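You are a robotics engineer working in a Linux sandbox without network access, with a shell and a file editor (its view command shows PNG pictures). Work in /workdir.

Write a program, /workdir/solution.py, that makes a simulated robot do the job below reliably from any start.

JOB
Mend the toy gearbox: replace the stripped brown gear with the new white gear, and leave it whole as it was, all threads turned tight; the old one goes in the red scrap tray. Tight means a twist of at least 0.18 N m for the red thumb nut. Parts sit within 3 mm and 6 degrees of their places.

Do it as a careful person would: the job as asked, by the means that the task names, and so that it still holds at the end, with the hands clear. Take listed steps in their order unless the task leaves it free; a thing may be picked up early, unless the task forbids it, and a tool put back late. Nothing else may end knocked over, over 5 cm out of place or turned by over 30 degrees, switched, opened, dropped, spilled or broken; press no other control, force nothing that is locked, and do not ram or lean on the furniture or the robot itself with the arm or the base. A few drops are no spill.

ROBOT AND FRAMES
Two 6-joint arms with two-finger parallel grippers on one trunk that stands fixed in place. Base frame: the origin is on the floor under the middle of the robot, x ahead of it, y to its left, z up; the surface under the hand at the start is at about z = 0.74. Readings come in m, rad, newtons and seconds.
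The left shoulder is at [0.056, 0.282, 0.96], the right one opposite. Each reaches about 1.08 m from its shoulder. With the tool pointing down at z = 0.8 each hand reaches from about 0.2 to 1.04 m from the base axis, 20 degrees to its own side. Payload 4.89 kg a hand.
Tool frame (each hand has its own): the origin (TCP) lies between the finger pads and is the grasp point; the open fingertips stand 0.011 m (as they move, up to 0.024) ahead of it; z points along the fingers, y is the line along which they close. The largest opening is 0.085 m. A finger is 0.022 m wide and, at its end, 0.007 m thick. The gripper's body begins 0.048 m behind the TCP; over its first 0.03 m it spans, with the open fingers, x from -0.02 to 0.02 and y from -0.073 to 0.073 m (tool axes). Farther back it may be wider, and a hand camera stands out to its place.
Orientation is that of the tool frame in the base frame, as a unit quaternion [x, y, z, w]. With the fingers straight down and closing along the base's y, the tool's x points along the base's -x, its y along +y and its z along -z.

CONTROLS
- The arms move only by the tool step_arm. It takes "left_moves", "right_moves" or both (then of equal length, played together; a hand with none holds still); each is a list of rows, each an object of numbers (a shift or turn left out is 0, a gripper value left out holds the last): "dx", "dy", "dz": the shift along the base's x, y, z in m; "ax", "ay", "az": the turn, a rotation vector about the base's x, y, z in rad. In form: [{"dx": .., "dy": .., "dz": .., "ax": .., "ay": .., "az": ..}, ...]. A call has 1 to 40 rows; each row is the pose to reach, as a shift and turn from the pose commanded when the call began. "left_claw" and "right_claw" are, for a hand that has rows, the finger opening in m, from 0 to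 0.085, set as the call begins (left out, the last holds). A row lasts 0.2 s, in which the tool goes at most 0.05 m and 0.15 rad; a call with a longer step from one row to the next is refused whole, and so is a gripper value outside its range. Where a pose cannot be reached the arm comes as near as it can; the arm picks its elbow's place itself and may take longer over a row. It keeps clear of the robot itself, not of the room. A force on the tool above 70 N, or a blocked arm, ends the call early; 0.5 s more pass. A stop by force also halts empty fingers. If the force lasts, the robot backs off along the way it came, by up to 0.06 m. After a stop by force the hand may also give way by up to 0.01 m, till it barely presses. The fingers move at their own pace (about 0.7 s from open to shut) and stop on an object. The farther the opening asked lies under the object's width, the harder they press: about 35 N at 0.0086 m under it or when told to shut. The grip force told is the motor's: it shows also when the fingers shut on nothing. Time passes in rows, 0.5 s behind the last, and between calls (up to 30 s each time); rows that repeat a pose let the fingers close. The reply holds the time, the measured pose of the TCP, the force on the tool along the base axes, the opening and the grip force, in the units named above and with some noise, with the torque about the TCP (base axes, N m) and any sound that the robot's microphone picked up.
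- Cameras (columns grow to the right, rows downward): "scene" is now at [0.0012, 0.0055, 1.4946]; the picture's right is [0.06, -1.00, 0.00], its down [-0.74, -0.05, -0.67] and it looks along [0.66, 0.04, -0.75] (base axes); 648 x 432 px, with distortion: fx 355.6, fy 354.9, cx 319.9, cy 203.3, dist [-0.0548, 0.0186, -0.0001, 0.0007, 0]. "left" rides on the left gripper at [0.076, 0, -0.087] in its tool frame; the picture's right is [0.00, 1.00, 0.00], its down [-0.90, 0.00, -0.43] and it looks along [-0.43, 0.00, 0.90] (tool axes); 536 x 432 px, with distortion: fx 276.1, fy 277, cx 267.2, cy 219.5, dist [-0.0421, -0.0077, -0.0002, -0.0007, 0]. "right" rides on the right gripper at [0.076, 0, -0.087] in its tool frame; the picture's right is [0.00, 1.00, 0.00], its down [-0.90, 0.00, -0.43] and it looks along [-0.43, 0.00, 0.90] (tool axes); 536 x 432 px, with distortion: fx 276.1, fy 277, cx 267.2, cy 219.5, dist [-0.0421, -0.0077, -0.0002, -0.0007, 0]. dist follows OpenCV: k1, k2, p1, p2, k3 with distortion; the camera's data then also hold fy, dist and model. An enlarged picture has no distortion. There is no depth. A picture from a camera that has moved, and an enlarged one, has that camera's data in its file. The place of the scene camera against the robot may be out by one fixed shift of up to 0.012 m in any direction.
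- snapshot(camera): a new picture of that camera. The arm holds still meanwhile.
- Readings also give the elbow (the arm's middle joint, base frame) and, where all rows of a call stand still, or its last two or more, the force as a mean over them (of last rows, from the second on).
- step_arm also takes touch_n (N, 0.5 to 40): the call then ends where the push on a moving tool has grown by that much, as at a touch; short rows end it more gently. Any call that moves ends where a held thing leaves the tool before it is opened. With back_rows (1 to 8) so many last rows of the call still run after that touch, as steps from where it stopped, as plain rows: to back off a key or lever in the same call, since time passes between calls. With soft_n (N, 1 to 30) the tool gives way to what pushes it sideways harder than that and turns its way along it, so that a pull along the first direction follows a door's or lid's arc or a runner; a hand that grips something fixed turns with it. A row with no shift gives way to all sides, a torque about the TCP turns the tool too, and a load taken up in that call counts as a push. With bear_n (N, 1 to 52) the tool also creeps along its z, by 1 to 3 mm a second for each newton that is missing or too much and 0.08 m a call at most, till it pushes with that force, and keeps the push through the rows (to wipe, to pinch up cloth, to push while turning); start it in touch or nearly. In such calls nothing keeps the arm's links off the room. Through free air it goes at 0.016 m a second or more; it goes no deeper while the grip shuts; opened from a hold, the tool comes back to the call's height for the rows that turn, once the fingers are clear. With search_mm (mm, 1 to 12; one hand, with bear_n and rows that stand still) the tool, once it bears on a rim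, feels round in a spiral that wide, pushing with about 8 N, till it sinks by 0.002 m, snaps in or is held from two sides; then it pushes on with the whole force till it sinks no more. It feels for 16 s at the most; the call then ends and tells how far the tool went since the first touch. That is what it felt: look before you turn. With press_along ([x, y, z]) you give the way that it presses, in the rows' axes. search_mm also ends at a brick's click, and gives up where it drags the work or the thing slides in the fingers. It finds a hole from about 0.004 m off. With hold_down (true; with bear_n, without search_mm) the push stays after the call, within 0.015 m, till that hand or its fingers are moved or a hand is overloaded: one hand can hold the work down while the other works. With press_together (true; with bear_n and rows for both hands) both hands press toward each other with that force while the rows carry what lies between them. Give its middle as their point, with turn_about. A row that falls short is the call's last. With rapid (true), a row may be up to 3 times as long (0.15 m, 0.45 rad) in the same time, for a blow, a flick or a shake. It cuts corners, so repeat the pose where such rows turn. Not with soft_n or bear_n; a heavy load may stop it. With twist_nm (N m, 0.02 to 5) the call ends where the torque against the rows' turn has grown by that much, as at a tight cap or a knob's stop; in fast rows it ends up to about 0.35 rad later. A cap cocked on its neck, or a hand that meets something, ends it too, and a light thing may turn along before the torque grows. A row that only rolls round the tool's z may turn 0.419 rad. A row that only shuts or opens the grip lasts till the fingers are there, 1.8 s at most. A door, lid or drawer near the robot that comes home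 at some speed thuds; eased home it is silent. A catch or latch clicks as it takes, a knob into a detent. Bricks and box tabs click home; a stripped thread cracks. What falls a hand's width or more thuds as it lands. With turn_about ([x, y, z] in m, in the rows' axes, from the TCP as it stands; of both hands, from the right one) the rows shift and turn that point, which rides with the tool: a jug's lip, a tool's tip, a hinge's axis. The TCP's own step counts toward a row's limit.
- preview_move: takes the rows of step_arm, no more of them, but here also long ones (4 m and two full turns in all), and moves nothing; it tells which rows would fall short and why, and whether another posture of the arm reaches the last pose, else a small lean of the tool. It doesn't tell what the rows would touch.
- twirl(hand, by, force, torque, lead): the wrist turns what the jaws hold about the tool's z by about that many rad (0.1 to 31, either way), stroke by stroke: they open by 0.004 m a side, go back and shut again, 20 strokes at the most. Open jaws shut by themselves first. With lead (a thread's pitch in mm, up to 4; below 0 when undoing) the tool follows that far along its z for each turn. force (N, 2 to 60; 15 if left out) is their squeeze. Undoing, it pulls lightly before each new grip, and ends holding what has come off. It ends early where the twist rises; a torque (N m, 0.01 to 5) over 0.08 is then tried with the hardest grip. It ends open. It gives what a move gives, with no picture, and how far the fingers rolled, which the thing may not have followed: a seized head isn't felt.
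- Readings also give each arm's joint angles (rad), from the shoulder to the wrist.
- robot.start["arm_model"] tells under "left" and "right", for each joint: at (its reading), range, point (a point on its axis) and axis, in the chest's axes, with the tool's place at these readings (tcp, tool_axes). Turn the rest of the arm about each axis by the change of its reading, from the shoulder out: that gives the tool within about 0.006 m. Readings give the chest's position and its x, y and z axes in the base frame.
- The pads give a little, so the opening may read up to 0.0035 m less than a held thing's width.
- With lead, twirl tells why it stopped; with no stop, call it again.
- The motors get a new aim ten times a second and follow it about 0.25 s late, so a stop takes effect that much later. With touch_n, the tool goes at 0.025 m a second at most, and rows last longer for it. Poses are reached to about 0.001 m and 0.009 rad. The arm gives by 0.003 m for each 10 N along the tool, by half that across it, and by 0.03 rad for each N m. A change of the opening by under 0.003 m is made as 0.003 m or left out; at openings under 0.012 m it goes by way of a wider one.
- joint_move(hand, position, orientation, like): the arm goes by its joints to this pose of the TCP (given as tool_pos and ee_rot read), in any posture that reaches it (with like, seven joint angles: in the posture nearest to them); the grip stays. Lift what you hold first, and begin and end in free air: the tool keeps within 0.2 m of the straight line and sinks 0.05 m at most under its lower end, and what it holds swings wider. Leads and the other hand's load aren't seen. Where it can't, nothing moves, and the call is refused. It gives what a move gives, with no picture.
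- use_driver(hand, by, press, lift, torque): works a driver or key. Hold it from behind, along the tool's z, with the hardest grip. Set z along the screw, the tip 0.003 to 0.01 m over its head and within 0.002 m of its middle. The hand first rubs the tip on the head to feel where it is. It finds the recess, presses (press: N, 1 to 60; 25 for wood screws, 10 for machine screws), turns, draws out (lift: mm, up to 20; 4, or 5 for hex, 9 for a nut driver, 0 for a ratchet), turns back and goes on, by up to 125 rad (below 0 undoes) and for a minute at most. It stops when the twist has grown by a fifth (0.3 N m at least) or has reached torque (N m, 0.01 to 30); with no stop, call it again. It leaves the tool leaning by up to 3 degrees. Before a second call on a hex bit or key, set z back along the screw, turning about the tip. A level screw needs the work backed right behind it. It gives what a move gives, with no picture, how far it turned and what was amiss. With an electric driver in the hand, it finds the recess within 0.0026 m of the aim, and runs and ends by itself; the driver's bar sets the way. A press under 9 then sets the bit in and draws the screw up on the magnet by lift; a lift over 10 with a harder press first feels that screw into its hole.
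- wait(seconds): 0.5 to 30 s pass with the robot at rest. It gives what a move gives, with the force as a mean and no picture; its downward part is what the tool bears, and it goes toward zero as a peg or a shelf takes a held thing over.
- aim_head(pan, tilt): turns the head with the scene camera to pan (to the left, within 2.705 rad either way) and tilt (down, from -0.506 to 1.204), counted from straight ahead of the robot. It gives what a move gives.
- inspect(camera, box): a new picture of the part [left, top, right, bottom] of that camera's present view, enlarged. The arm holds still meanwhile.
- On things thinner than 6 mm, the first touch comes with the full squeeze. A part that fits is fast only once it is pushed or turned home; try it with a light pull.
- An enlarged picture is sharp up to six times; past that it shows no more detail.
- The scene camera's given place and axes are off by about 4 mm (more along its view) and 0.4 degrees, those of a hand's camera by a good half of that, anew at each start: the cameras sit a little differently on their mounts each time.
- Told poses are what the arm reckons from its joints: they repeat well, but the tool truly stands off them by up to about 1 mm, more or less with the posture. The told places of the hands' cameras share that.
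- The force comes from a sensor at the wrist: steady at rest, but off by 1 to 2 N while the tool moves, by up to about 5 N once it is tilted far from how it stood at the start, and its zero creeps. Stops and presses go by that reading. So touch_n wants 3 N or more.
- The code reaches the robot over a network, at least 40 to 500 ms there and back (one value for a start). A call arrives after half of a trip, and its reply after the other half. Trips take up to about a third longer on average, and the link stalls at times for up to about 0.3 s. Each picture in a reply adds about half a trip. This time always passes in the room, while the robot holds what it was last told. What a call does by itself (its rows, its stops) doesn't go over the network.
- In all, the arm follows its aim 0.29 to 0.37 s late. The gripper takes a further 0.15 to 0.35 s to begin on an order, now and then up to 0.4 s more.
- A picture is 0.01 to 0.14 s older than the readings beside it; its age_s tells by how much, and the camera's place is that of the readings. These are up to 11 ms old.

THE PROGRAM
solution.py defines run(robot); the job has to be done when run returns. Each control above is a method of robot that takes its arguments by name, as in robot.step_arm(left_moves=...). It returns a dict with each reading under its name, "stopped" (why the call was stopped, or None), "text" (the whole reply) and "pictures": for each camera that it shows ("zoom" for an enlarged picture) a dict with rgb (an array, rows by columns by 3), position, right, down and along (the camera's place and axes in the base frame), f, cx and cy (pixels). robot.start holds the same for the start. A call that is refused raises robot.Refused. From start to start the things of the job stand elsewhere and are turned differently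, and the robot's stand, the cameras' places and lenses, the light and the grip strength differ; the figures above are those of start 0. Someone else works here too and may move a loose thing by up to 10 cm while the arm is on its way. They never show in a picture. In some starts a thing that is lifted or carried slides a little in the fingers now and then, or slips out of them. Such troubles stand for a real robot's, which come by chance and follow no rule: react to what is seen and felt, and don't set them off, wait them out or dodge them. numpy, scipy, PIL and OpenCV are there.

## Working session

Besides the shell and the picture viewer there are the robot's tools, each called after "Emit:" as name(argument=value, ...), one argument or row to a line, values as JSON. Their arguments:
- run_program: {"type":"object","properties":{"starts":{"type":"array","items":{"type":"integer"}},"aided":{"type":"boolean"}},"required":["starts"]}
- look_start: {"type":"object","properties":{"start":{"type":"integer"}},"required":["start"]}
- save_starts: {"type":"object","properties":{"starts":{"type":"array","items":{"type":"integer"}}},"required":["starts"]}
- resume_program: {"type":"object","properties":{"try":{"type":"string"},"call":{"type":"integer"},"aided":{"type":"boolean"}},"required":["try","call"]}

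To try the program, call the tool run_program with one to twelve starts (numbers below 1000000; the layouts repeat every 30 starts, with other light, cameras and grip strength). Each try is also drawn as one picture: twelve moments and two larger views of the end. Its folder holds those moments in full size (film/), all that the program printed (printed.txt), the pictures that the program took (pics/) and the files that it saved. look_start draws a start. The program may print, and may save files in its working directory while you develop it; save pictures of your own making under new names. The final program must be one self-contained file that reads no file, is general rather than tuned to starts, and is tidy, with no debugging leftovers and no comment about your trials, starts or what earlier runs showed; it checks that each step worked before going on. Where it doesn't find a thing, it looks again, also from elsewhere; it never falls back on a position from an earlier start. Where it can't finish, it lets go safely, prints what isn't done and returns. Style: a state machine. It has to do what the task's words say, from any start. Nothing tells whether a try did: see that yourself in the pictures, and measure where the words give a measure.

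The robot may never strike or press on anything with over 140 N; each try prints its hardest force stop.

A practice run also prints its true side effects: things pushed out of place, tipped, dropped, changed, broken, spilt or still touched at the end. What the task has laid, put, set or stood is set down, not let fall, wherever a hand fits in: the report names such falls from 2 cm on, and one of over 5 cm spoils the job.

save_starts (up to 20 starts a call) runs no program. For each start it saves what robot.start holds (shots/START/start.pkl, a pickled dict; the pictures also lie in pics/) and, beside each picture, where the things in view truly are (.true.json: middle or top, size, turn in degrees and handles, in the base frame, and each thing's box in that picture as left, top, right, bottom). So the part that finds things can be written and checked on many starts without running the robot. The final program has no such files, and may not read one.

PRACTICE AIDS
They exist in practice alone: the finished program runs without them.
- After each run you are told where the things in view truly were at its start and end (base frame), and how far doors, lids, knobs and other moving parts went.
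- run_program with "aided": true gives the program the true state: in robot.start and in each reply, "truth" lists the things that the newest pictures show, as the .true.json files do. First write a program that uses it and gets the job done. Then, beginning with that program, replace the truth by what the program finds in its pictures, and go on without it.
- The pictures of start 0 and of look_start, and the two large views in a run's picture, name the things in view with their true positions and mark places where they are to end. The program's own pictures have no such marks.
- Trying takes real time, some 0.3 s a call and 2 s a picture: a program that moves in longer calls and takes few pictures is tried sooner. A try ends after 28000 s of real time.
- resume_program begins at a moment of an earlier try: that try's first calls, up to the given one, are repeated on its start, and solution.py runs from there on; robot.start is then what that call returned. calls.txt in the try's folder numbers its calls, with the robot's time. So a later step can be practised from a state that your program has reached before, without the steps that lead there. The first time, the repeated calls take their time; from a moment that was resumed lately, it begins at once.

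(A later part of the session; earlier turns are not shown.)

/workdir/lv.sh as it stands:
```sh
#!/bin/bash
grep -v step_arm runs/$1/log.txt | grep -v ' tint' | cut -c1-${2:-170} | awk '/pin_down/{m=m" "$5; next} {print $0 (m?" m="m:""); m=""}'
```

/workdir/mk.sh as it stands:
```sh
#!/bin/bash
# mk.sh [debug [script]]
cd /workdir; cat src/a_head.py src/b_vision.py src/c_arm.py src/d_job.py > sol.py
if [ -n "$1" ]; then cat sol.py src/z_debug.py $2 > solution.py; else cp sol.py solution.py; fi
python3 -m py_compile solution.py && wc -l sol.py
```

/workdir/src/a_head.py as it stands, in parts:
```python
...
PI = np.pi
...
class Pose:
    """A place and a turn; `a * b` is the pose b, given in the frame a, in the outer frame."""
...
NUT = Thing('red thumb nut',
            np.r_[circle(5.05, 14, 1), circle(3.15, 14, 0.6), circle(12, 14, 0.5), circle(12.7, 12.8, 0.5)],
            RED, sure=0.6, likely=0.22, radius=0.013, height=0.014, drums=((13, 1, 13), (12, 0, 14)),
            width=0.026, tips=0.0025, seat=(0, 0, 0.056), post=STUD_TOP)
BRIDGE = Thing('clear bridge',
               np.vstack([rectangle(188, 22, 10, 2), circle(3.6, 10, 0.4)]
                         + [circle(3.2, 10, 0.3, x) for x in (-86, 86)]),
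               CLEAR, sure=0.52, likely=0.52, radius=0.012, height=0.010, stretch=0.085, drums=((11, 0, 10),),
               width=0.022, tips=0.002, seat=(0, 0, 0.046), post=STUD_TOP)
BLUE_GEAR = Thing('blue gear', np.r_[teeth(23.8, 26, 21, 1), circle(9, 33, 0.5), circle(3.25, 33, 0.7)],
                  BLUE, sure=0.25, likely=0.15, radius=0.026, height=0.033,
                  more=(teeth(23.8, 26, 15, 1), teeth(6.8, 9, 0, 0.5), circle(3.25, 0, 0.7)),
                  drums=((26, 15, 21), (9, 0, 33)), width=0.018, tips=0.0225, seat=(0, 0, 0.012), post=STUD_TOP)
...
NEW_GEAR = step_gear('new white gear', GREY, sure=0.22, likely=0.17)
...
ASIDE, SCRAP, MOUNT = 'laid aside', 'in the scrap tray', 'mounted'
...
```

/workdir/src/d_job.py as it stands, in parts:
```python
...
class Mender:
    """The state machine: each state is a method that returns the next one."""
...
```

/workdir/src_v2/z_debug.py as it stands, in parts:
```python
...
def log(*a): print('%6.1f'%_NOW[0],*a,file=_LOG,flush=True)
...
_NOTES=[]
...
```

```bash
cd /workdir && ./lv.sh 031_start50 | sed -n '/STATE prepare clear bridge/,$p' | awk '/STATE prepare clear bridge/{n++} n>=2' | head -40; for d in runs/031*; do awk '/STATE/{if(st=="mount")printf "%s:%d ",p,n; st=$3;p=$5;n=0} /HAND/{n++} END{print ""}' $d/log.txt; done; grep -h twirl runs/031*/log.txt | grep torque | grep -v "w 3[0-9].[0-9]  " | cut -c1-220 | tail -12
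```

```text
 522.2 STATE prepare clear bridge 
 524.2   POSTS err [ 0.8  -0.65  0.3 ] tilt 0.0/0 yaw -90.0/-90.0 at [0.671, -0.13, 0.776] m= 0.81
 524.2 STATE seek clear bridge 
 527.1   RECOG clear bridge err [ 0.06 -0.23  0.3 ] tilt 0.0/0 yaw -89.6/-90.0 at [0.515, -0.131, 0.745] m= 0.83
 527.1 STATE pick_up clear bridge 
 527.1   PLAN clear bridge at [-156.74   -0.57   -0.  ] lean [0. 0.] yaw -90 w 22/38 held [ 0.   -0.   25.56] [-0. -0. -1.] intr 0.0 low 2.0
 536.5 STATE carry clear bridge 
 536.5   HAND clear bridge [ 0.4  -0.11 24.99] err [-0.33  0.03  0.21] tilt 0.2/0 yaw -89.7/-90.0 at [0.515, -0.131, 0.773] m= 0.77
 536.5 STATE mount clear bridge 
 542.2   HAND clear bridge [ 0.34 -0.14 25.05] err [ 0.1  -0.63  0.85] tilt 0.0/0 yaw -89.7/-90.0 at [0.672, -0.13, 0.823] m= 0.88
 550.8 STATE check clear bridge 
 551.9   RECOG clear bridge err [ 0.19 -0.88  0.3 ] tilt 0.0/0 yaw -90.3/-90.0 at [0.672, -0.13, 0.791] m= 0.89
PRINT The clear bridge is mounted.
 551.9 STATE prepare red thumb nut 
 554.0   POSTS err [-0.01 -0.56  0.3 ] tilt 0.0/0 yaw -90.0/-90.0 at [0.672, -0.13, 0.776] m= 0.79
 554.0 STATE seek red thumb nut 
 556.5   RECOG red thumb nut err [ 0.67 -0.76  0.3 ] tilt 0.0/0 yaw -90.0/90.0 at [0.569, -0.121, 0.747] m= 0.96
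 556.5 STATE pick_up red thumb nut 
 556.5   PLAN red thumb nut at [-102.33    8.8    -0.  ] lean [0. 0.] yaw -90 w 26/42 held [-0.   -0.   25.83] [-0. -0. -1.] intr 0.0 low 2.5
 566.4 STATE carry red thumb nut 
 566.4   HAND red thumb nut [ 1.15  0.07 25.03] err [ 0.57 -0.05  0.87] tilt 0.0/0 yaw -90.0/90.0 at [0.569, -0.121, 0.775] m= 0.88
 566.4 STATE mount red thumb nut 
 571.1   HAND red thumb nut [ 1.19  0.08 24.99] err [0.32 0.04 1.01] tilt 0.2/0 yaw -89.5/90.0 at [0.672, -0.131, 0.824] m= 0.89
 576.1 STATE tighten red thumb nut 
 605.2       twirl 0 {'hand': 'right', 'by': 6.283185307179586, 'force': 15, 'lead': 1.0, 'torque': 0.3} [ 673.  -130.5  826.8] F [-0.4, -0.8, 1.2] w 38.9  6.283
 636.2       twirl 0 {'hand': 'right', 'by': 6.283185307179586, 'force': 15, 'lead': 1.0, 'torque': 0.3} [ 672.5 -130.7  826.2] F [-0.2, -0.5, 0.3] w 38.9  6.283
 667.0       twirl 0 {'hand': 'right', 'by': 6.283185307179586, 'force': 15, 'lead': 1.0, 'torque': 0.3} [ 672.6 -129.8  825. ] F [-0.5, -0.9, 0.2] w 38.9  6.283
 697.8       twirl 0 {'hand': 'right', 'by': 6.283185307179586, 'force': 15, 'lead': 1.0, 'torque': 0.3} [ 672.5 -129.3  824.6] F [0.1, -0.7, 0.6] w 38.9  6.283
 728.6       twirl 0 {'hand': 'right', 'by': 6.283185307179586, 'force': 15, 'lead': 1.0, 'torque': 0.3} [ 672.2 -129.7  824.7] F [-0.9, -1.1, 0.4] w 38.9  6.283
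 759.6       twirl 0 {'hand': 'right', 'by': 6.283185307179586, 'force': 15, 'lead': 1.0, 'torque': 0.3} [ 671.8 -131.3  824.1] F [-0.6, -0.7, 0.0] w 38.9  6.283
 774.6       twirl 0 {'hand': 'right', 'by': 6.283185307179586, 'force': 15, 'lead': 1.0, 'torque': 0.3} [ 671.9 -131.5  824.2] F [-0.5, -0.4, 0.8] w 39.2 the twist at th
 775.7 STATE check red thumb nut 
 778.1   RECOG red thumb nut err [ 0.35 -0.44  0.3 ] tilt 0.0/0 yaw -90.0/75.0 at [0.672, -0.13, 0.803] m= 0.89
PRINT The red thumb nut is mounted.
 778.1 STATE prepare stripped brown gear 
 781.4   RECOG red scrap tray err [0.27 0.58 0.3 ] tilt 0.0/0 yaw 89.9/-90.0 at [0.53, 0.068, 0.752] m= 0.89
 781.4 STATE seek stripped brown gear 
 783.7   RECOG stripped brown gear err [ 0.46 -0.28  0.3 ] tilt 0.0/0 yaw -89.6/-89.0 at [0.53, 0.068, 0.755] m= 0.39
PRINT The stripped brown gear is in the scrap tray.
 783.7 STATE finish  
white:1 gear:1 bridge:1 thumb:1 
white:1 gear:1 bridge:1 thumb:1 
white:1 gear:1 bridge:1 thumb:1 
white:1 gear:2 bridge:1 thumb:1 
white:1 gear:1 bridge:1 thumb:1 
white:1 gear:1 bridge:1 thumb:1 
 686.5       twirl 0 {'hand': 'right', 'by': 6.283185307179586, 'force': 15, 'lead': 1.0, 'torque': 0.3} [872.8 -30.6 824.7] F [0.0, -0.9, 0.2] w 39.2 the twist at the wrist rose to the torque asked for 0.471
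 774.6       twirl 0 {'hand': 'right', 'by': 6.283185307179586, 'force': 15, 'lead': 1.0, 'torque': 0.3} [ 671.9 -131.5  824.2] F [-0.5, -0.4, 0.8] w 39.2 the twist at the wrist rose to the torque asked for 0.209
 732.2       twirl 0 {'hand': 'right', 'by': 6.283185307179586, 'force': 15, 'lead': 1.0, 'torque': 0.3} [772.8 -30.  826.1] F [0.6, -0.8, 0.4] w 39.2 the twist at the wrist rose to the torque asked for 0.454
 753.8       twirl 0 {'hand': 'right', 'by': 6.283185307179586, 'force': 15, 'lead': 1.0, 'torque': 0.3} [ 671.9 -129.7  824.3] F [-0.3, 0.2, 0.4] w 38.4 the twist at the wrist rose to the torque asked for 0.14
 718.8       twirl 0 {'hand': 'right', 'by': 6.283185307179586, 'force': 15, 'lead': 1.0, 'torque': 0.3} [771.8 -29.2 825.4] F [0.1, 0.6, 0.6] w 39.1 the twist at the wrist rose to the torque asked for 0.454
 724.5       twirl 0 {'hand': 'right', 'by': 6.283185307179586, 'force': 15, 'lead': 1.0, 'torque': 0.3} [872.  -29.9 825.2] F [1.0, 0.3, -0.2] w 39.3 the twist at the wrist rose to the torque asked for 0.454
```

```bash
cd /workdir && cat moved.py | head -30; cat > shift.py <<'E'

# the believed place is wrong by a little at the first pick from the table
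def _setup(m):
    rng=np.random.default_rng(int(abs(m.robot.start['right_tool_pos'][0])*1e4)+7)
    todo={(BRIDGE,MOUNT),(NEW_GEAR,MOUNT),(BLUE_GEAR,MOUNT),(NUT,MOUNT)}
    pick=Mender.pick_up
    def g(m):
        s=m.steps[0]
        if s in todo:
            todo.discard(s)
            if s[0] is BRIDGE: d=np.array([rng.choice([-1,1])*rng.uniform(.015,.08),rng.uniform(-.004,.004),0])
            else:
                a=rng.uniform(0,2*PI);d=rng.uniform(.005,.022)*np.array([np.cos(a),np.sin(a),0])
            m.places[s[0]]=m.places[s[0]]*Pose(d)
            log('INJECT',s[0].name,d*1e3);_NOTES.append('%s %s'%(s[0].name.split()[-2],(d[:2]*1e3).round()))
        return pick(m)
    Mender.pick_up=g
E
./mk.sh debug shift.py
```

```text
import pickle,sys,numpy as np
for d in sys.argv[1:]:
    M=pickle.load(open(d+'/meta.pkl','rb')); prev={}; out=[]
    for m in M:
        for n in ('red thumb nut','clear bridge','blue gear','stripped brown gear','new white gear','red scrap tray'):
            t=m['truth'].get(n)
            if not t: continue
            c=np.array(t['centre'])
            if n in prev and np.linalg.norm(c-prev[n])>0.004 and n not in m['tag'] and 'nut' not in m['tag']: out.append('%s: %s %s->%s'%(m['tag'],n,prev[n],c))
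            prev[n]=c
    H={}
    for m in M:
        w=m['tag'].split(' ',1)
        if w[0] in('grip','lift','over','above','carried') and w[1] in m['truth']:
            from scipy.spatial.transform import Rotation as Rot
            q=m['q'];R=Rot.from_rotvec([q[4],q[5],0])*Rot.from_rotvec([0,0,q[3]])*Rot.from_quat([0,1,0,0])
            h=R.inv().apply(np.array(m['truth'][w[1]]['centre'])-q[:3])*1e3
            if w[0]=='grip':H[w[1]]=h
            elif w[1] in H and np.linalg.norm(h-H[w[1]])>1.6: out.append('SLIDE %s %s -> %s tilt %s'%(m['tag'],H[w[1]].round(1),h.round(1),m['truth'][w[1]]['tilt']))
    print(d,*out,sep='\n    ')
1314 sol.py
```

Emit:
run_program(
  starts=[61,63,64,66,67,68],
  aided=true,
)

```text
start 61: the program ran to its end; ended at 758 s after 229 calls; force stops 0; side effects: none; picture: runs/032_start61/film.png
truly, at the start (base frame, m): gearbox case middle [0.722, -0.13, 0.776], turned -90.0 degrees; new white gear middle [0.852, -0.161, 0.751], turned -9.0 degrees; orange gear middle [0.722, -0.159, 0.759], turned -90.0 degrees; green gear middle [0.722, -0.192, 0.762], turned -90.0 degrees; blue gear middle [0.722, -0.13, 0.768], turned -90.0 degrees; clear bridge middle [0.722, -0.13, 0.791], turned -90.0 degrees; red thumb nut middle [0.722, -0.13, 0.803], turned -90.0 degrees; stripped brown gear middle [0.722, -0.097, 0.763], turned -90.0 degrees; scrap tray top [0.708, 0.065, 0.744], turned -80.0 degrees; red scrap tray middle [0.708, 0.065, 0.752], turned -80.0 degrees; red lamp lens middle [0.587, -0.505, 0.747], turned -90.0 degrees; circuit board middle [0.702, -0.495, 0.748], turned 0.0 degrees; green power button middle [0.587, -0.56, 0.752], turned -90.0 degrees
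truly, at the end (base frame, m): gearbox case middle [0.722, -0.13, 0.776], turned -90.0 degrees; new white gear middle [0.722, -0.096, 0.763], turned -101.0 degrees; orange gear middle [0.722, -0.158, 0.759], turned -89.0 degrees; green gear middle [0.723, -0.191, 0.762], turned -89.0 degrees; blue gear middle [0.722, -0.129, 0.768], turned -97.0 degrees; clear bridge middle [0.722, -0.129, 0.791], turned -90.0 degrees; red thumb nut middle [0.722, -0.13, 0.803], turned 72.0 degrees; stripped brown gear middle [0.708, 0.066, 0.755], turned -91.0 degrees; scrap tray top [0.708, 0.065, 0.744], turned -80.0 degrees; red scrap tray middle [0.708, 0.065, 0.752], turned -80.0 degrees; gearbox leaflet middle [1.049, -0.098, 0.873], turned -82.0 degrees; circuit board middle [0.702, -0.495, 0.748], turned 0.0 degrees
Trying again: the fingers met something at the blue gear.
Trying again: the clear bridge is not mounted yet.
The gearbox is mended.
VERDICT ok t=758 ['white [2. 6.]', 'blue [10. 18.]', 'clear [74. -3.]', 'thumb [12. -1.]']

start 63: the program ran to its end; ended at 775 s after 243 calls; force stops 0; side effects: none; picture: runs/032_start63/film.png
truly, at the start (base frame, m): gearbox case middle [0.722, -0.13, 0.776], turned -90.0 degrees; new white gear middle [0.642, -0.178, 0.751], turned 13.0 degrees; orange gear middle [0.722, -0.158, 0.759], turned -90.0 degrees; green gear middle [0.722, -0.191, 0.762], turned -90.0 degrees; blue gear middle [0.722, -0.13, 0.768], turned -90.0 degrees; clear bridge middle [0.722, -0.13, 0.791], turned -90.0 degrees; red thumb nut middle [0.722, -0.13, 0.803], turned -90.0 degrees; stripped brown gear middle [0.722, -0.096, 0.763], turned -90.0 degrees; scrap tray top [0.604, 0.02, 0.744], turned -87.0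 degrees; red scrap tray middle [0.604, 0.02, 0.752], turned -87.0 degrees; red lamp lens middle [0.587, -0.505, 0.747], turned -90.0 degrees; green power button middle [0.587, -0.56, 0.752], turned -90.0 degrees; circuit board middle [0.702, -0.495, 0.748], turned 0.0 degrees; handset case middle [0.597, -0.68, 0.748], turned -90.0 degrees
truly, at the end (base frame, m): gearbox case middle [0.723, -0.13, 0.776], turned -90.0 degrees; new white gear middle [0.723, -0.096, 0.763], turned 19.0 degrees; orange gear middle [0.723, -0.159, 0.759], turned -89.0 degrees; green gear middle [0.723, -0.192, 0.762], turned -89.0 degrees; blue gear middle [0.723, -0.13, 0.768], turned -92.0 degrees; clear bridge middle [0.723, -0.13, 0.791], turned -90.0 degrees; red thumb nut middle [0.723, -0.13, 0.803], turned 66.0 degrees; stripped brown gear middle [0.604, 0.017, 0.755], turned -90.0 degrees; scrap tray top [0.604, 0.02, 0.744], turned -87.0 degrees; red scrap tray middle [0.604, 0.02, 0.752], turned -87.0 degrees; gearbox leaflet middle [0.973, -0.136, 0.873], turned -103.0 degrees; circuit board middle [0.702, -0.495, 0.748], turned 0.0 degrees
Trying again: stopped in row 19 (right hand): the held thing left the tool; the commanded pose is now the measured one.
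Trying again: the fingers met something at the blue gear.
Trying again: the clear bridge is not mounted yet.
Trying again: the fingers missed the red thumb nut.
The gearbox is mended.
VERDICT ok t=775 ['white [-7.  4.]', 'blue [ -2. -16.]', 'clear [54. -1.]', 'thumb [14.  2.]']

start 64: the program ran to its end; ended at 826 s after 226 calls; force stops 0; side effects: none; picture: runs/032_start64/film.png
truly, at the start (base frame, m): gearbox case middle [0.672, -0.13, 0.776], turned -90.0 degrees; new white gear middle [0.762, -0.188, 0.751], turned -118.0 degrees; orange gear middle [0.672, -0.159, 0.759], turned -90.0 degrees; green gear middle [0.672, -0.192, 0.762], turned -90.0 degrees; blue gear middle [0.672, -0.13, 0.768], turned -90.0 degrees; clear bridge middle [0.672, -0.13, 0.791], turned -90.0 degrees; red thumb nut middle [0.672, -0.13, 0.803], turned -90.0 degrees; stripped brown gear middle [0.672, -0.097, 0.763], turned -90.0 degrees; scrap tray top [0.537, -0.01, 0.744], turned -62.0 degrees; circuit board middle [0.652, -0.495, 0.748], turned 0.0 degrees; red lamp lens middle [0.537, -0.505, 0.747], turned -90.0 degrees; green power button middle [0.537, -0.56, 0.752], turned -90.0 degrees; red scrap tray middle [0.537, -0.01, 0.752], turned -62.0 degrees; handset cover middle [0.777, -0.68, 0.76], turned -90.0 degrees; gearbox leaflet middle [0.958, -0.202, 0.873], turned -101.0 degrees; handset case middle [0.547, -0.68, 0.748], turned -90.0 degrees
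truly, at the end (base frame, m): gearbox case middle [0.672, -0.13, 0.776], turned -90.0 degrees; new white gear middle [0.672, -0.096, 0.763], turned 156.0 degrees; orange gear middle [0.672, -0.158, 0.759], turned -89.0 degrees; green gear middle [0.673, -0.191, 0.762], turned -89.0 degrees; blue gear middle [0.672, -0.13, 0.768], turned -89.0 degrees; clear bridge middle [0.672, -0.13, 0.791], turned -90.0 degrees; red thumb nut middle [0.672, -0.13, 0.803], turned 77.0 degrees; stripped brown gear middle [0.537, -0.01, 0.755], turned -90.0 degrees; scrap tray top [0.537, -0.01, 0.744], turned -62.0 degrees; red scrap tray middle [0.537, -0.01, 0.752], turned -62.0 degrees; gearbox leaflet middle [0.958, -0.202, 0.873], turned -101.0 degrees; circuit board middle [0.652, -0.495, 0.748], turned 0.0 degrees
Trying again: the fingers missed the new white gear.
Trying again: the clear bridge is not mounted yet.
The gearbox is mended.
VERDICT ok t=825 ['white [18. -0.]', 'blue [-9. -5.]', 'clear [-19.   1.]', 'thumb [-10.   0.]']

start 66: the program ran to its end; ended at 816 s after 258 calls; force stops 0; side effects: none; picture: runs/032_start66/film.png
truly, at the start (base frame, m): gearbox case middle [0.722, -0.13, 0.776], turned -90.0 degrees; new white gear middle [0.813, -0.143, 0.751], turned 97.0 degrees; orange gear middle [0.722, -0.159, 0.759], turned -90.0 degrees; green gear middle [0.722, -0.192, 0.762], turned -90.0 degrees; blue gear middle [0.722, -0.13, 0.768], turned -90.0 degrees; clear bridge middle [0.722, -0.13, 0.791], turned -90.0 degrees; red thumb nut middle [0.722, -0.13, 0.803], turned -90.0 degrees; stripped brown gear middle [0.722, -0.097, 0.763], turned -90.0 degrees; scrap tray top [0.603, -0.013, 0.744], turned -119.0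 degrees; red lamp lens middle [0.587, -0.505, 0.747], turned -90.0 degrees; green power button middle [0.587, -0.56, 0.752], turned -90.0 degrees; circuit board middle [0.702, -0.495, 0.748], turned 0.0 degrees; red scrap tray middle [0.603, -0.013, 0.752], turned -119.0 degrees
truly, at the end (base frame, m): gearbox case middle [0.722, -0.13, 0.776], turned -90.0 degrees; new white gear middle [0.722, -0.096, 0.763], turned 10.0 degrees; orange gear middle [0.722, -0.158, 0.759], turned -89.0 degrees; green gear middle [0.723, -0.191, 0.762], turned -89.0 degrees; blue gear middle [0.722, -0.13, 0.768], turned -83.0 degrees; clear bridge middle [0.722, -0.129, 0.791], turned -89.0 degrees; red thumb nut middle [0.722, -0.13, 0.803], turned 74.0 degrees; stripped brown gear middle [0.603, -0.013, 0.755], turned -77.0 degrees; scrap tray top [0.603, -0.013, 0.744], turned -119.0 degrees; red scrap tray middle [0.603, -0.013, 0.752], turned -119.0 degrees; gearbox leaflet middle [0.985, -0.218, 0.873], turned -100.0 degrees; circuit board middle [0.702, -0.495, 0.748], turned 0.0 degrees
Trying again: the fingers missed the new white gear.
Trying again: the fingers missed the blue gear.
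Trying again: the clear bridge is not mounted yet.
Trying again: the red thumb nut sits badly in the fingers.
The gearbox is mended.
VERDICT ok t=815 ['white [20. -8.]', 'blue [-18.  -1.]', 'clear [77. -0.]', 'thumb [13. -5.]']

start 67: the program ran to its end; ended at 817 s after 254 calls; force stops 0; side effects: none; picture: runs/032_start67/film.png
truly, at the start (base frame, m): gearbox case middle [0.822, -0.13, 0.776], turned -90.0 degrees; new white gear middle [0.757, -0.325, 0.751], turned -96.0 degrees; orange gear middle [0.822, -0.159, 0.759], turned -90.0 degrees; green gear middle [0.822, -0.192, 0.762], turned -90.0 degrees; blue gear middle [0.822, -0.13, 0.768], turned -90.0 degrees; clear bridge middle [0.822, -0.13, 0.791], turned -90.0 degrees; red thumb nut middle [0.822, -0.13, 0.803], turned -90.0 degrees; stripped brown gear middle [0.822, -0.097, 0.763], turned -90.0 degrees; scrap tray top [0.704, -0.024, 0.744], turned -117.0 degrees; red lamp lens middle [0.687, -0.505, 0.747], turned -90.0 degrees; red scrap tray middle [0.704, -0.024, 0.752], turned -117.0 degrees; green power button middle [0.687, -0.56, 0.752], turned -90.0 degrees
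truly, at the end (base frame, m): gearbox case middle [0.822, -0.13, 0.776], turned -90.0 degrees; new white gear middle [0.822, -0.096, 0.763], turned -94.0 degrees; orange gear middle [0.822, -0.158, 0.759], turned -90.0 degrees; green gear middle [0.822, -0.191, 0.762], turned -90.0 degrees; blue gear middle [0.822, -0.129, 0.768], turned -116.0 degrees; clear bridge middle [0.822, -0.13, 0.791], turned -90.0 degrees; red thumb nut middle [0.822, -0.13, 0.803], turned 76.0 degrees; stripped brown gear middle [0.704, -0.023, 0.755], turned -90.0 degrees; scrap tray top [0.704, -0.024, 0.744], turned -117.0 degrees; red scrap tray middle [0.704, -0.024, 0.752], turned -117.0 degrees; gearbox leaflet middle [1.004, -0.21, 0.873], turned -91.0 degrees; circuit board middle [0.802, -0.495, 0.748], turned 0.0 degrees
Trying again: the fingers missed the new white gear.
Trying again: the fingers met something at the blue gear.
Trying again: the clear bridge is not mounted yet.
Trying again: the fingers met something at the red thumb nut.
The gearbox is mended.
VERDICT ok t=817 ['white [ 3. 18.]', 'blue [6. 9.]', 'clear [-72.  -2.]', 'thumb [-15.  -6.]']

start 68: the program ran to its end; ended at 808 s after 235 calls; force stops 0; side effects: none; picture: runs/032_start68/film.png
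truly, at the start (base frame, m): gearbox case middle [0.772, -0.08, 0.776], turned -90.0 degrees; new white gear middle [0.676, -0.313, 0.751], turned -125.0 degrees; orange gear middle [0.772, -0.109, 0.759], turned -90.0 degrees; green gear middle [0.772, -0.142, 0.762], turned -90.0 degrees; blue gear middle [0.772, -0.08, 0.768], turned -90.0 degrees; clear bridge middle [0.772, -0.08, 0.791], turned -90.0 degrees; red thumb nut middle [0.772, -0.08, 0.803], turned -90.0 degrees; stripped brown gear middle [0.772, -0.047, 0.763], turned -90.0 degrees; scrap tray top [0.628, 0.018, 0.744], turned -87.0 degrees; red lamp lens middle [0.637, -0.455, 0.747], turned -90.0 degrees; green power button middle [0.637, -0.51, 0.752], turned -90.0 degrees; circuit board middle [0.752, -0.445, 0.748], turned 0.0 degrees; red scrap tray middle [0.628, 0.018, 0.752], turned -87.0 degrees; handset case middle [0.647, -0.63, 0.748], turned -90.0 degrees
truly, at the end (base frame, m): gearbox case middle [0.772, -0.08, 0.776], turned -90.0 degrees; new white gear middle [0.772, -0.047, 0.763], turned -115.0 degrees; orange gear middle [0.772, -0.109, 0.759], turned -89.0 degrees; green gear middle [0.773, -0.142, 0.762], turned -90.0 degrees; blue gear middle [0.772, -0.081, 0.768], turned -89.0 degrees; clear bridge middle [0.772, -0.08, 0.791], turned -90.0 degrees; red thumb nut middle [0.772, -0.08, 0.803], turned 72.0 degrees; stripped brown gear middle [0.629, 0.018, 0.755], turned -89.0 degrees; scrap tray top [0.629, 0.018, 0.744], turned -87.0 degrees; red scrap tray middle [0.629, 0.018, 0.752], turned -87.0 degrees; gearbox leaflet middle [0.996, -0.091, 0.873], turned -101.0 degrees; circuit board middle [0.752, -0.445, 0.748], turned 0.0 degrees
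Trying again: the fingers missed the new white gear.
Trying again: the clear bridge is not mounted yet.
Trying again: stopped in row 8 (right hand): the held thing left the tool; the commanded pose is now the measured one.
The gearbox is mended.
VERDICT ok t=808 ['white [-11.  -0.]', 'blue [1. 6.]', 'clear [78. -3.]', 'thumb [ 5. -3.]']
```

```bash
cd /workdir && for s in 66 68 63; do echo == $s; ./lv.sh 032_start$s 200 | grep -E 'INJECT|HAND|recover|STUDY|NORECOG|STATE (put_aside|mount|tighten)' | sed -n '/INJECT/,$p'; done; ./lv.sh 032_start63 200 | grep -B8 -A22 'left the tool' | head -50
```

```text
== 66
 373.5 INJECT new white gear [19.9 -8.1  0. ]
 379.6 STATE recover new white gear the fingers missed the new white gear
 390.8   NORECOG new white gear truth ([0.813, -0.143, 0.751], 0, 97.0) m= 0.05
 409.3   STUDY new white gear clue [ 91.2 -13.2] err [-0.32  0.25  0.85] tilt 0.2/0 yaw -16.2/97.0 at [0.813, -0.143, 0.751] m= 0.38
 425.5   HAND new white gear [ 0.05 -0.05 33.11] err [-0.15  0.35  0.29] tilt 0.0/0 yaw -16.2/98.0 at [0.813, -0.144, 0.779] m= 0.29
 425.5 STATE mount new white gear 
 431.8   HAND new white gear [ 0.24 -0.05 32.86] err [-0.31  0.05  0.34] tilt 0.3/0 yaw -105.0/9.0 at [0.722, -0.095, 0.8] m= 0.27
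 445.4 INJECT blue gear [-18.33  -0.55   0.  ]
 451.2 STATE recover blue gear the fingers missed the blue gear
 457.8   NORECOG blue gear truth ([0.645, -0.315, 0.756], 0, -90.0) m= 0.07
 477.7   STUDY blue gear clue [ -76.8 -184.8] err [-0.04  0.03  1.29] tilt 0.0/0 yaw 129.0/-90.0 at [0.645, -0.315, 0.756] m= 0.44
 491.0   HAND blue gear [ 0.22 -0.17 45.93] err [-0.13  0.17  0.17] tilt 0.0/0 yaw 129.0/-90.0 at [0.645, -0.315, 0.784] m= 0.41
 491.0 STATE mount blue gear 
 496.0   HAND blue gear [ 0.19 -0.17 45.94] err [-0.52  0.24 -0.54] tilt 0.2/1 yaw 135.3/-84.0 at [0.722, -0.13, 0.835] m= 0.41
 511.7 INJECT clear bridge [76.52 -0.12  0.  ]
 521.0   HAND clear bridge [76.7  -0.3  25.66] err [-0.01 -0.24 -0.3 ] tilt 0.2/0 yaw -90.4/-90.0 at [0.568, -0.193, 0.773] m= 0.57
 521.0 STATE put_aside clear bridge 
 536.0 STATE recover clear bridge the clear bridge is not mounted yet
 551.6   HAND clear bridge [-0.8  -0.29 25.13] err [-0.68 -0.04  0.17] tilt 0.0/0 yaw -90.4/-90.0 at [0.563, -0.252, 0.773] m= 0.81
 551.6 STATE mount clear bridge 
 557.4   HAND clear bridge [-0.75 -0.25 25.08] err [-0.76 -0.13 -0.38] tilt 0.4/0 yaw -90.3/-90.0 at [0.722, -0.13, 0.823] m= 0.87
 570.2 INJECT red thumb nut [13.3 -4.7  0. ]
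 579.0 STATE recover red thumb nut the red thumb nut sits badly in the fingers m= 0.16
 605.0   HAND red thumb nut [ 0.84 -0.05 25.28] err [-0.06  0.31  0.22] tilt 0.1/0 yaw -89.7/92.0 at [0.62, -0.113, 0.775] m= 0.90
 605.0 STATE mount red thumb nut 
 609.5   HAND red thumb nut [ 0.79 -0.06 25.38] err [-0.4   0.48 -0.19] tilt 0.0/0 yaw -89.7/92.0 at [0.722, -0.13, 0.825] m= 0.90
 614.0 STATE tighten red thumb nut 
== 68
 391.2 INJECT new white gear [-10.85  -0.15   0.  ]
 398.0 STATE recover new white gear the fingers missed the new white gear
 406.6   NORECOG new white gear truth ([0.6, -0.337, 0.751], 0, -119.0) m= 0.01
 427.8   STUDY new white gear clue [-172.8 -258. ] err [-0.53 -0.12 -0.1 ] tilt 0.2/0 yaw 56.5/-119.0 at [0.6, -0.337, 0.751] m= 0.32
 441.7   HAND new white gear [-0.5   0.01 33.44] err [-0.11  0.3  -0.64] tilt 0.0/0 yaw 56.5/-119.0 at [0.6, -0.337, 0.779] m= 0.23
 441.7 STATE mount new white gear 
 450.2   HAND new white gear [-0.14  0.02 32.96] err [-0.04  1.13  0.14] tilt 0.1/0 yaw 60.0/-116.0 at [0.772, -0.047, 0.8] m= 0.24
 466.1 INJECT blue gear [0.6  5.55 0.  ]
 474.9   HAND blue gear [ 1.26  0.19 46.28] err [-0.64 -0.07 -1.38] tilt 0.0/0 yaw -90.0/-89.0 at [0.73, 0.089, 0.785] m= 0.39
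 474.9 STATE mount blue gear 
 480.0   HAND blue gear [ 1.22  0.19 46.31] err [ 0.17  0.08 -1.31] tilt 0.0/0 yaw -90.0/-89.0 at [0.772, -0.08, 0.835] m= 0.40
 497.2 INJECT clear bridge [78.43 -2.6   0.  ]
 507.3   HAND clear bridge [78.15  0.5  25.66] err [-0.37  0.12 -1.27] tilt 0.0/0 yaw -89.8/-90.0 at [0.616, -0.172, 0.773] m= 0.53
 507.3 STATE put_aside clear bridge 
 522.4 STATE recover clear bridge the clear bridge is not mounted yet
 539.6 STATE recover clear bridge stopped in row 8 (right hand): the held thing left the tool; the commanded pose is now the measured one
 556.7   HAND clear bridge [-0.7  -0.19 24.31] err [-0.02 -0.16  0.09] tilt 0.0/0 yaw -92.9/-93.0 at [0.59, -0.196, 0.773] m= 0.70
 556.7 STATE mount clear bridge 
 563.0   HAND clear bridge [-0.55 -0.17 24.24] err [-0.19  0.21  0.56] tilt 0.3/0 yaw -90.3/-90.0 at [0.772, -0.081, 0.822] m= 0.75
 577.7 INJECT red thumb nut [ 4.54 -3.34  0.  ]
 587.4   HAND red thumb nut [ 4.71  0.07 25.37] err [-0.22  1.11 -0.27] tilt 0.0/0 yaw -89.8/91.0 at [0.668, -0.102, 0.775] m= 0.88
 587.4 STATE mount red thumb nut 
 592.1   HAND red thumb nut [ 4.69  0.08 25.44] err [-0.62  0.79 -0.64] tilt 0.0/0 yaw -89.8/91.0 at [0.773, -0.081, 0.825] m= 0.87
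 597.4 STATE tighten red thumb nut 
== 63
 390.6 INJECT new white gear [-6.85  3.81  0.  ]
 398.9   HAND new white gear [-3.41 -0.08 34.28] err [-0.09 -0.51  0.91] tilt 0.0/0 yaw -0.0/16.0 at [0.636, -0.178, 0.778] m= 0.25
 398.9 STATE mount new white gear 
 403.8   HAND new white gear [-3.31 -0.07 34.16] err [-0.05 -0.48  0.94] tilt 0.4/0 yaw -0.1/16.0 at [0.723, -0.096, 0.8] m= 0.24
 417.1 INJECT blue gear [ -2.14 -16.39   0.  ]
 421.1 STATE recover blue gear the fingers met something at the blue gear
 435.5   HAND blue gear [-0.77 -0.19 47.17] err [ 0.16 -0.5  -0.27] tilt 0.0/0 yaw -61.1/-94.0 at [0.625, -0.278, 0.785] m= 0.39
 435.5 STATE mount blue gear 
 440.2   HAND blue gear [-0.78 -0.17 47.17] err [ 0.24 -0.55  0.83] tilt 0.1/0 yaw -60.6/-93.0 at [0.723, -0.13, 0.835] m= 0.40
 456.6 INJECT clear bridge [54.2  -1.19  0.  ]
 465.5   HAND clear bridge [54.    0.03 27.68] err [ 0.65 -0.26 -0.1 ] tilt 0.1/0 yaw -90.7/-91.0 at [0.561, -0.168, 0.772] m= 0.60
 465.5 STATE put_aside clear bridge 
 478.9 STATE recover clear bridge the clear bridge is not mounted yet
 494.1   HAND clear bridge [-0.77 -0.25 26.96] err [ 0.64 -0.94  0.44] tilt 0.0/0 yaw -90.4/-90.0 at [0.557, -0.228, 0.772] m= 0.76
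 494.1 STATE mount clear bridge 
 499.8   HAND clear bridge [-0.63 -0.25 29.87] err [ 0.15 -0.22  0.33] tilt 0.0/0 yaw -90.5/-90.0 at [0.723, -0.13, 0.821] m= 0.83
 514.6 INJECT red thumb nut [14.38  1.97  0.  ]
 521.4 STATE recover red thumb nut the fingers missed the red thumb nut
 527.7   NORECOG red thumb nut truth ([0.545, -0.055, 0.747], 0, 86.0) m= 0.09
 547.1   STUDY red thumb nut clue [-177.6   75.6] err [0.24 0.31 0.53] tilt 0.5/0 yaw -136.1/86.0 at [0.545, -0.055, 0.747] m= 0.56
 558.8   HAND red thumb nut [ 0.1  -0.11 27.02] err [-0.17 -0.16  0.08] tilt 0.0/0 yaw -136.1/86.0 at [0.545, -0.055, 0.775] m= 0.85
 558.8 STATE mount red thumb nut 
 564.3   HAND red thumb nut [ 0.08 -0.1  27.06] err [ 0.21 -0.72  0.54] tilt 0.4/0 yaw -135.6/86.0 at [0.723, -0.129, 0.825] m= 0.87
 569.6 STATE tighten red thumb nut 
 295.8 STATE seek blue gear 
 298.1   RECOG blue gear err [ 0.86 -0.47  1.5 ] tilt 0.0/0 yaw -90.1/-90.0 at [0.722, -0.13, 0.768] m= 0.38
 298.1 STATE pick_up blue gear 
 298.1   PLAN blue gear at [ 0.29 -0.55 12.  ] lean [0. 0.] yaw -90 w 18/34 held [ 0.    0.   46.21] [ 0.  0. -1.] intr 0.0 low 34.5
 309.2 STATE carry blue gear 
 309.2   HAND blue gear [-0.03 -0.07 46.45] err [-0.1  -0.73  0.55] tilt 0.0/0 yaw -90.1/-90.0 at [0.723, -0.13, 0.828] m= 0.40
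 309.2 STATE put_aside blue gear 
 309.2   SPOT blue gear [ -96.28 -148.31    0.  ]
 314.1 STATE recover blue gear stopped in row 19 (right hand): the held thing left the tool; the commanded pose is now the measured one
PRINT Trying again: stopped in row 19 (right hand): the held thing left the tool; the commanded pose is now the measured one.
 315.8 STATE prepare blue gear 
 315.8 STATE seek blue gear 
 335.3   STUDY blue gear clue [ -97.2 -147.6] err [0.02 0.1  0.45] tilt 0.2/0 yaw -61.1/-94.0 at [0.626, -0.278, 0.756] m= 0.42
 341.0   RECOG blue gear err [ 0.12 -0.11  1.5 ] tilt 0.0/0 yaw -61.1/-94.0 at [0.626, -0.278, 0.756] m= 0.54
PRINT The blue gear is laid aside.
 341.0 STATE prepare stripped brown gear 
 345.2   RECOG red scrap tray err [0.01 0.49 1.  ] tilt 0.0/0 yaw 93.2/-87.0 at [0.604, 0.02, 0.752] m= 0.91
 350.3   RECOG red scrap tray err [0.42 0.57 1.  ] tilt 0.0/0 yaw 93.1/-87.0 at [0.604, 0.02, 0.752] m= 0.89
 350.3 STATE seek stripped brown gear 
 352.6   RECOG stripped brown gear err [0.85 0.15 1.  ] tilt 0.0/0 yaw -90.1/-90.0 at [0.722, -0.097, 0.763] m= 0.32
 352.6 STATE pick_up stripped brown gear 
 352.6   PLAN stripped brown gear at [ 0.28 33.06 12.  ] lean [0. 0.] yaw -90 w 16/32 held [ 0.    0.   33.26] [ 0.  0. -1.] intr 0.0 low 21.5
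 364.5 STATE carry stripped brown gear 
 364.5   HAND stripped brown gear [-0.31 -0.15 33.25] err [ 0.6  -0.26  0.95] tilt 0.0/0 yaw -90.1/-90.0 at [0.722, -0.097, 0.822] m= 0.25
 364.5 STATE scrap stripped brown gear 
 368.8   RECOG red scrap tray err [ 0.97 -3.21  1.  ] tilt 0.0/0 yaw 93.2/-87.0 at [0.604, 0.02, 0.752] m= 0.71
 377.2 STATE check stripped brown gear 
 378.5   RECOG stripped brown gear err [ 1.23 -0.13  1.  ] tilt 0.0/0 yaw -90.1/-90.0 at [0.604, 0.017, 0.755] m= 0.38
PRINT The stripped brown gear is in the scrap tray.
 378.5 STATE prepare new white gear 
 381.6   POSTS err [-0.12 -0.45  1.  ] tilt 0.0/0 yaw -90.3/-90.0 at [0.723, -0.13, 0.776] m= 0.82
 381.6 STATE seek new white gear 
```

```bash
cd /workdir && ./mk.sh && cmp sol.py solution.py && grep -n -i -E 'truth|debug|open\(|pickle|start ?[0-9]|trial|run 0|todo' solution.py; grep -n 'print(' solution.py; md5sum solution.py; ls runs | sed 's/.*start//' | sort -n | uniq | tr '\n' ' '
```

```text
1314 sol.py
1286:        print(f'The {self.part.name} is {self.goal}.')
1293:        print(f'Trying again: {self.trouble}.')
1302:        print('The gearbox is mended.')
1305:        print(f'Stopping: {self.trouble}.')
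1310:        print('Not done: ' + '; '.join(f'{part.name} {goal}' for part, goal in dict.fromkeys(self.steps)) + '.')
7f03096baac1446fd8f469aeeb561e31  solution.py
0 1 2 3 4 5 6 7 8 9 10 11 12 13 14 15 16 17 18 19 20 23 24 25 28 30 31 32 33 34 35 36 37 38 39 40 41 42 43 44 45 46 47 48 49 50 51 52 53 54 55 56 57 58 59 60 61 62 63 64 65 66 67 68 80 82 84 95 
```

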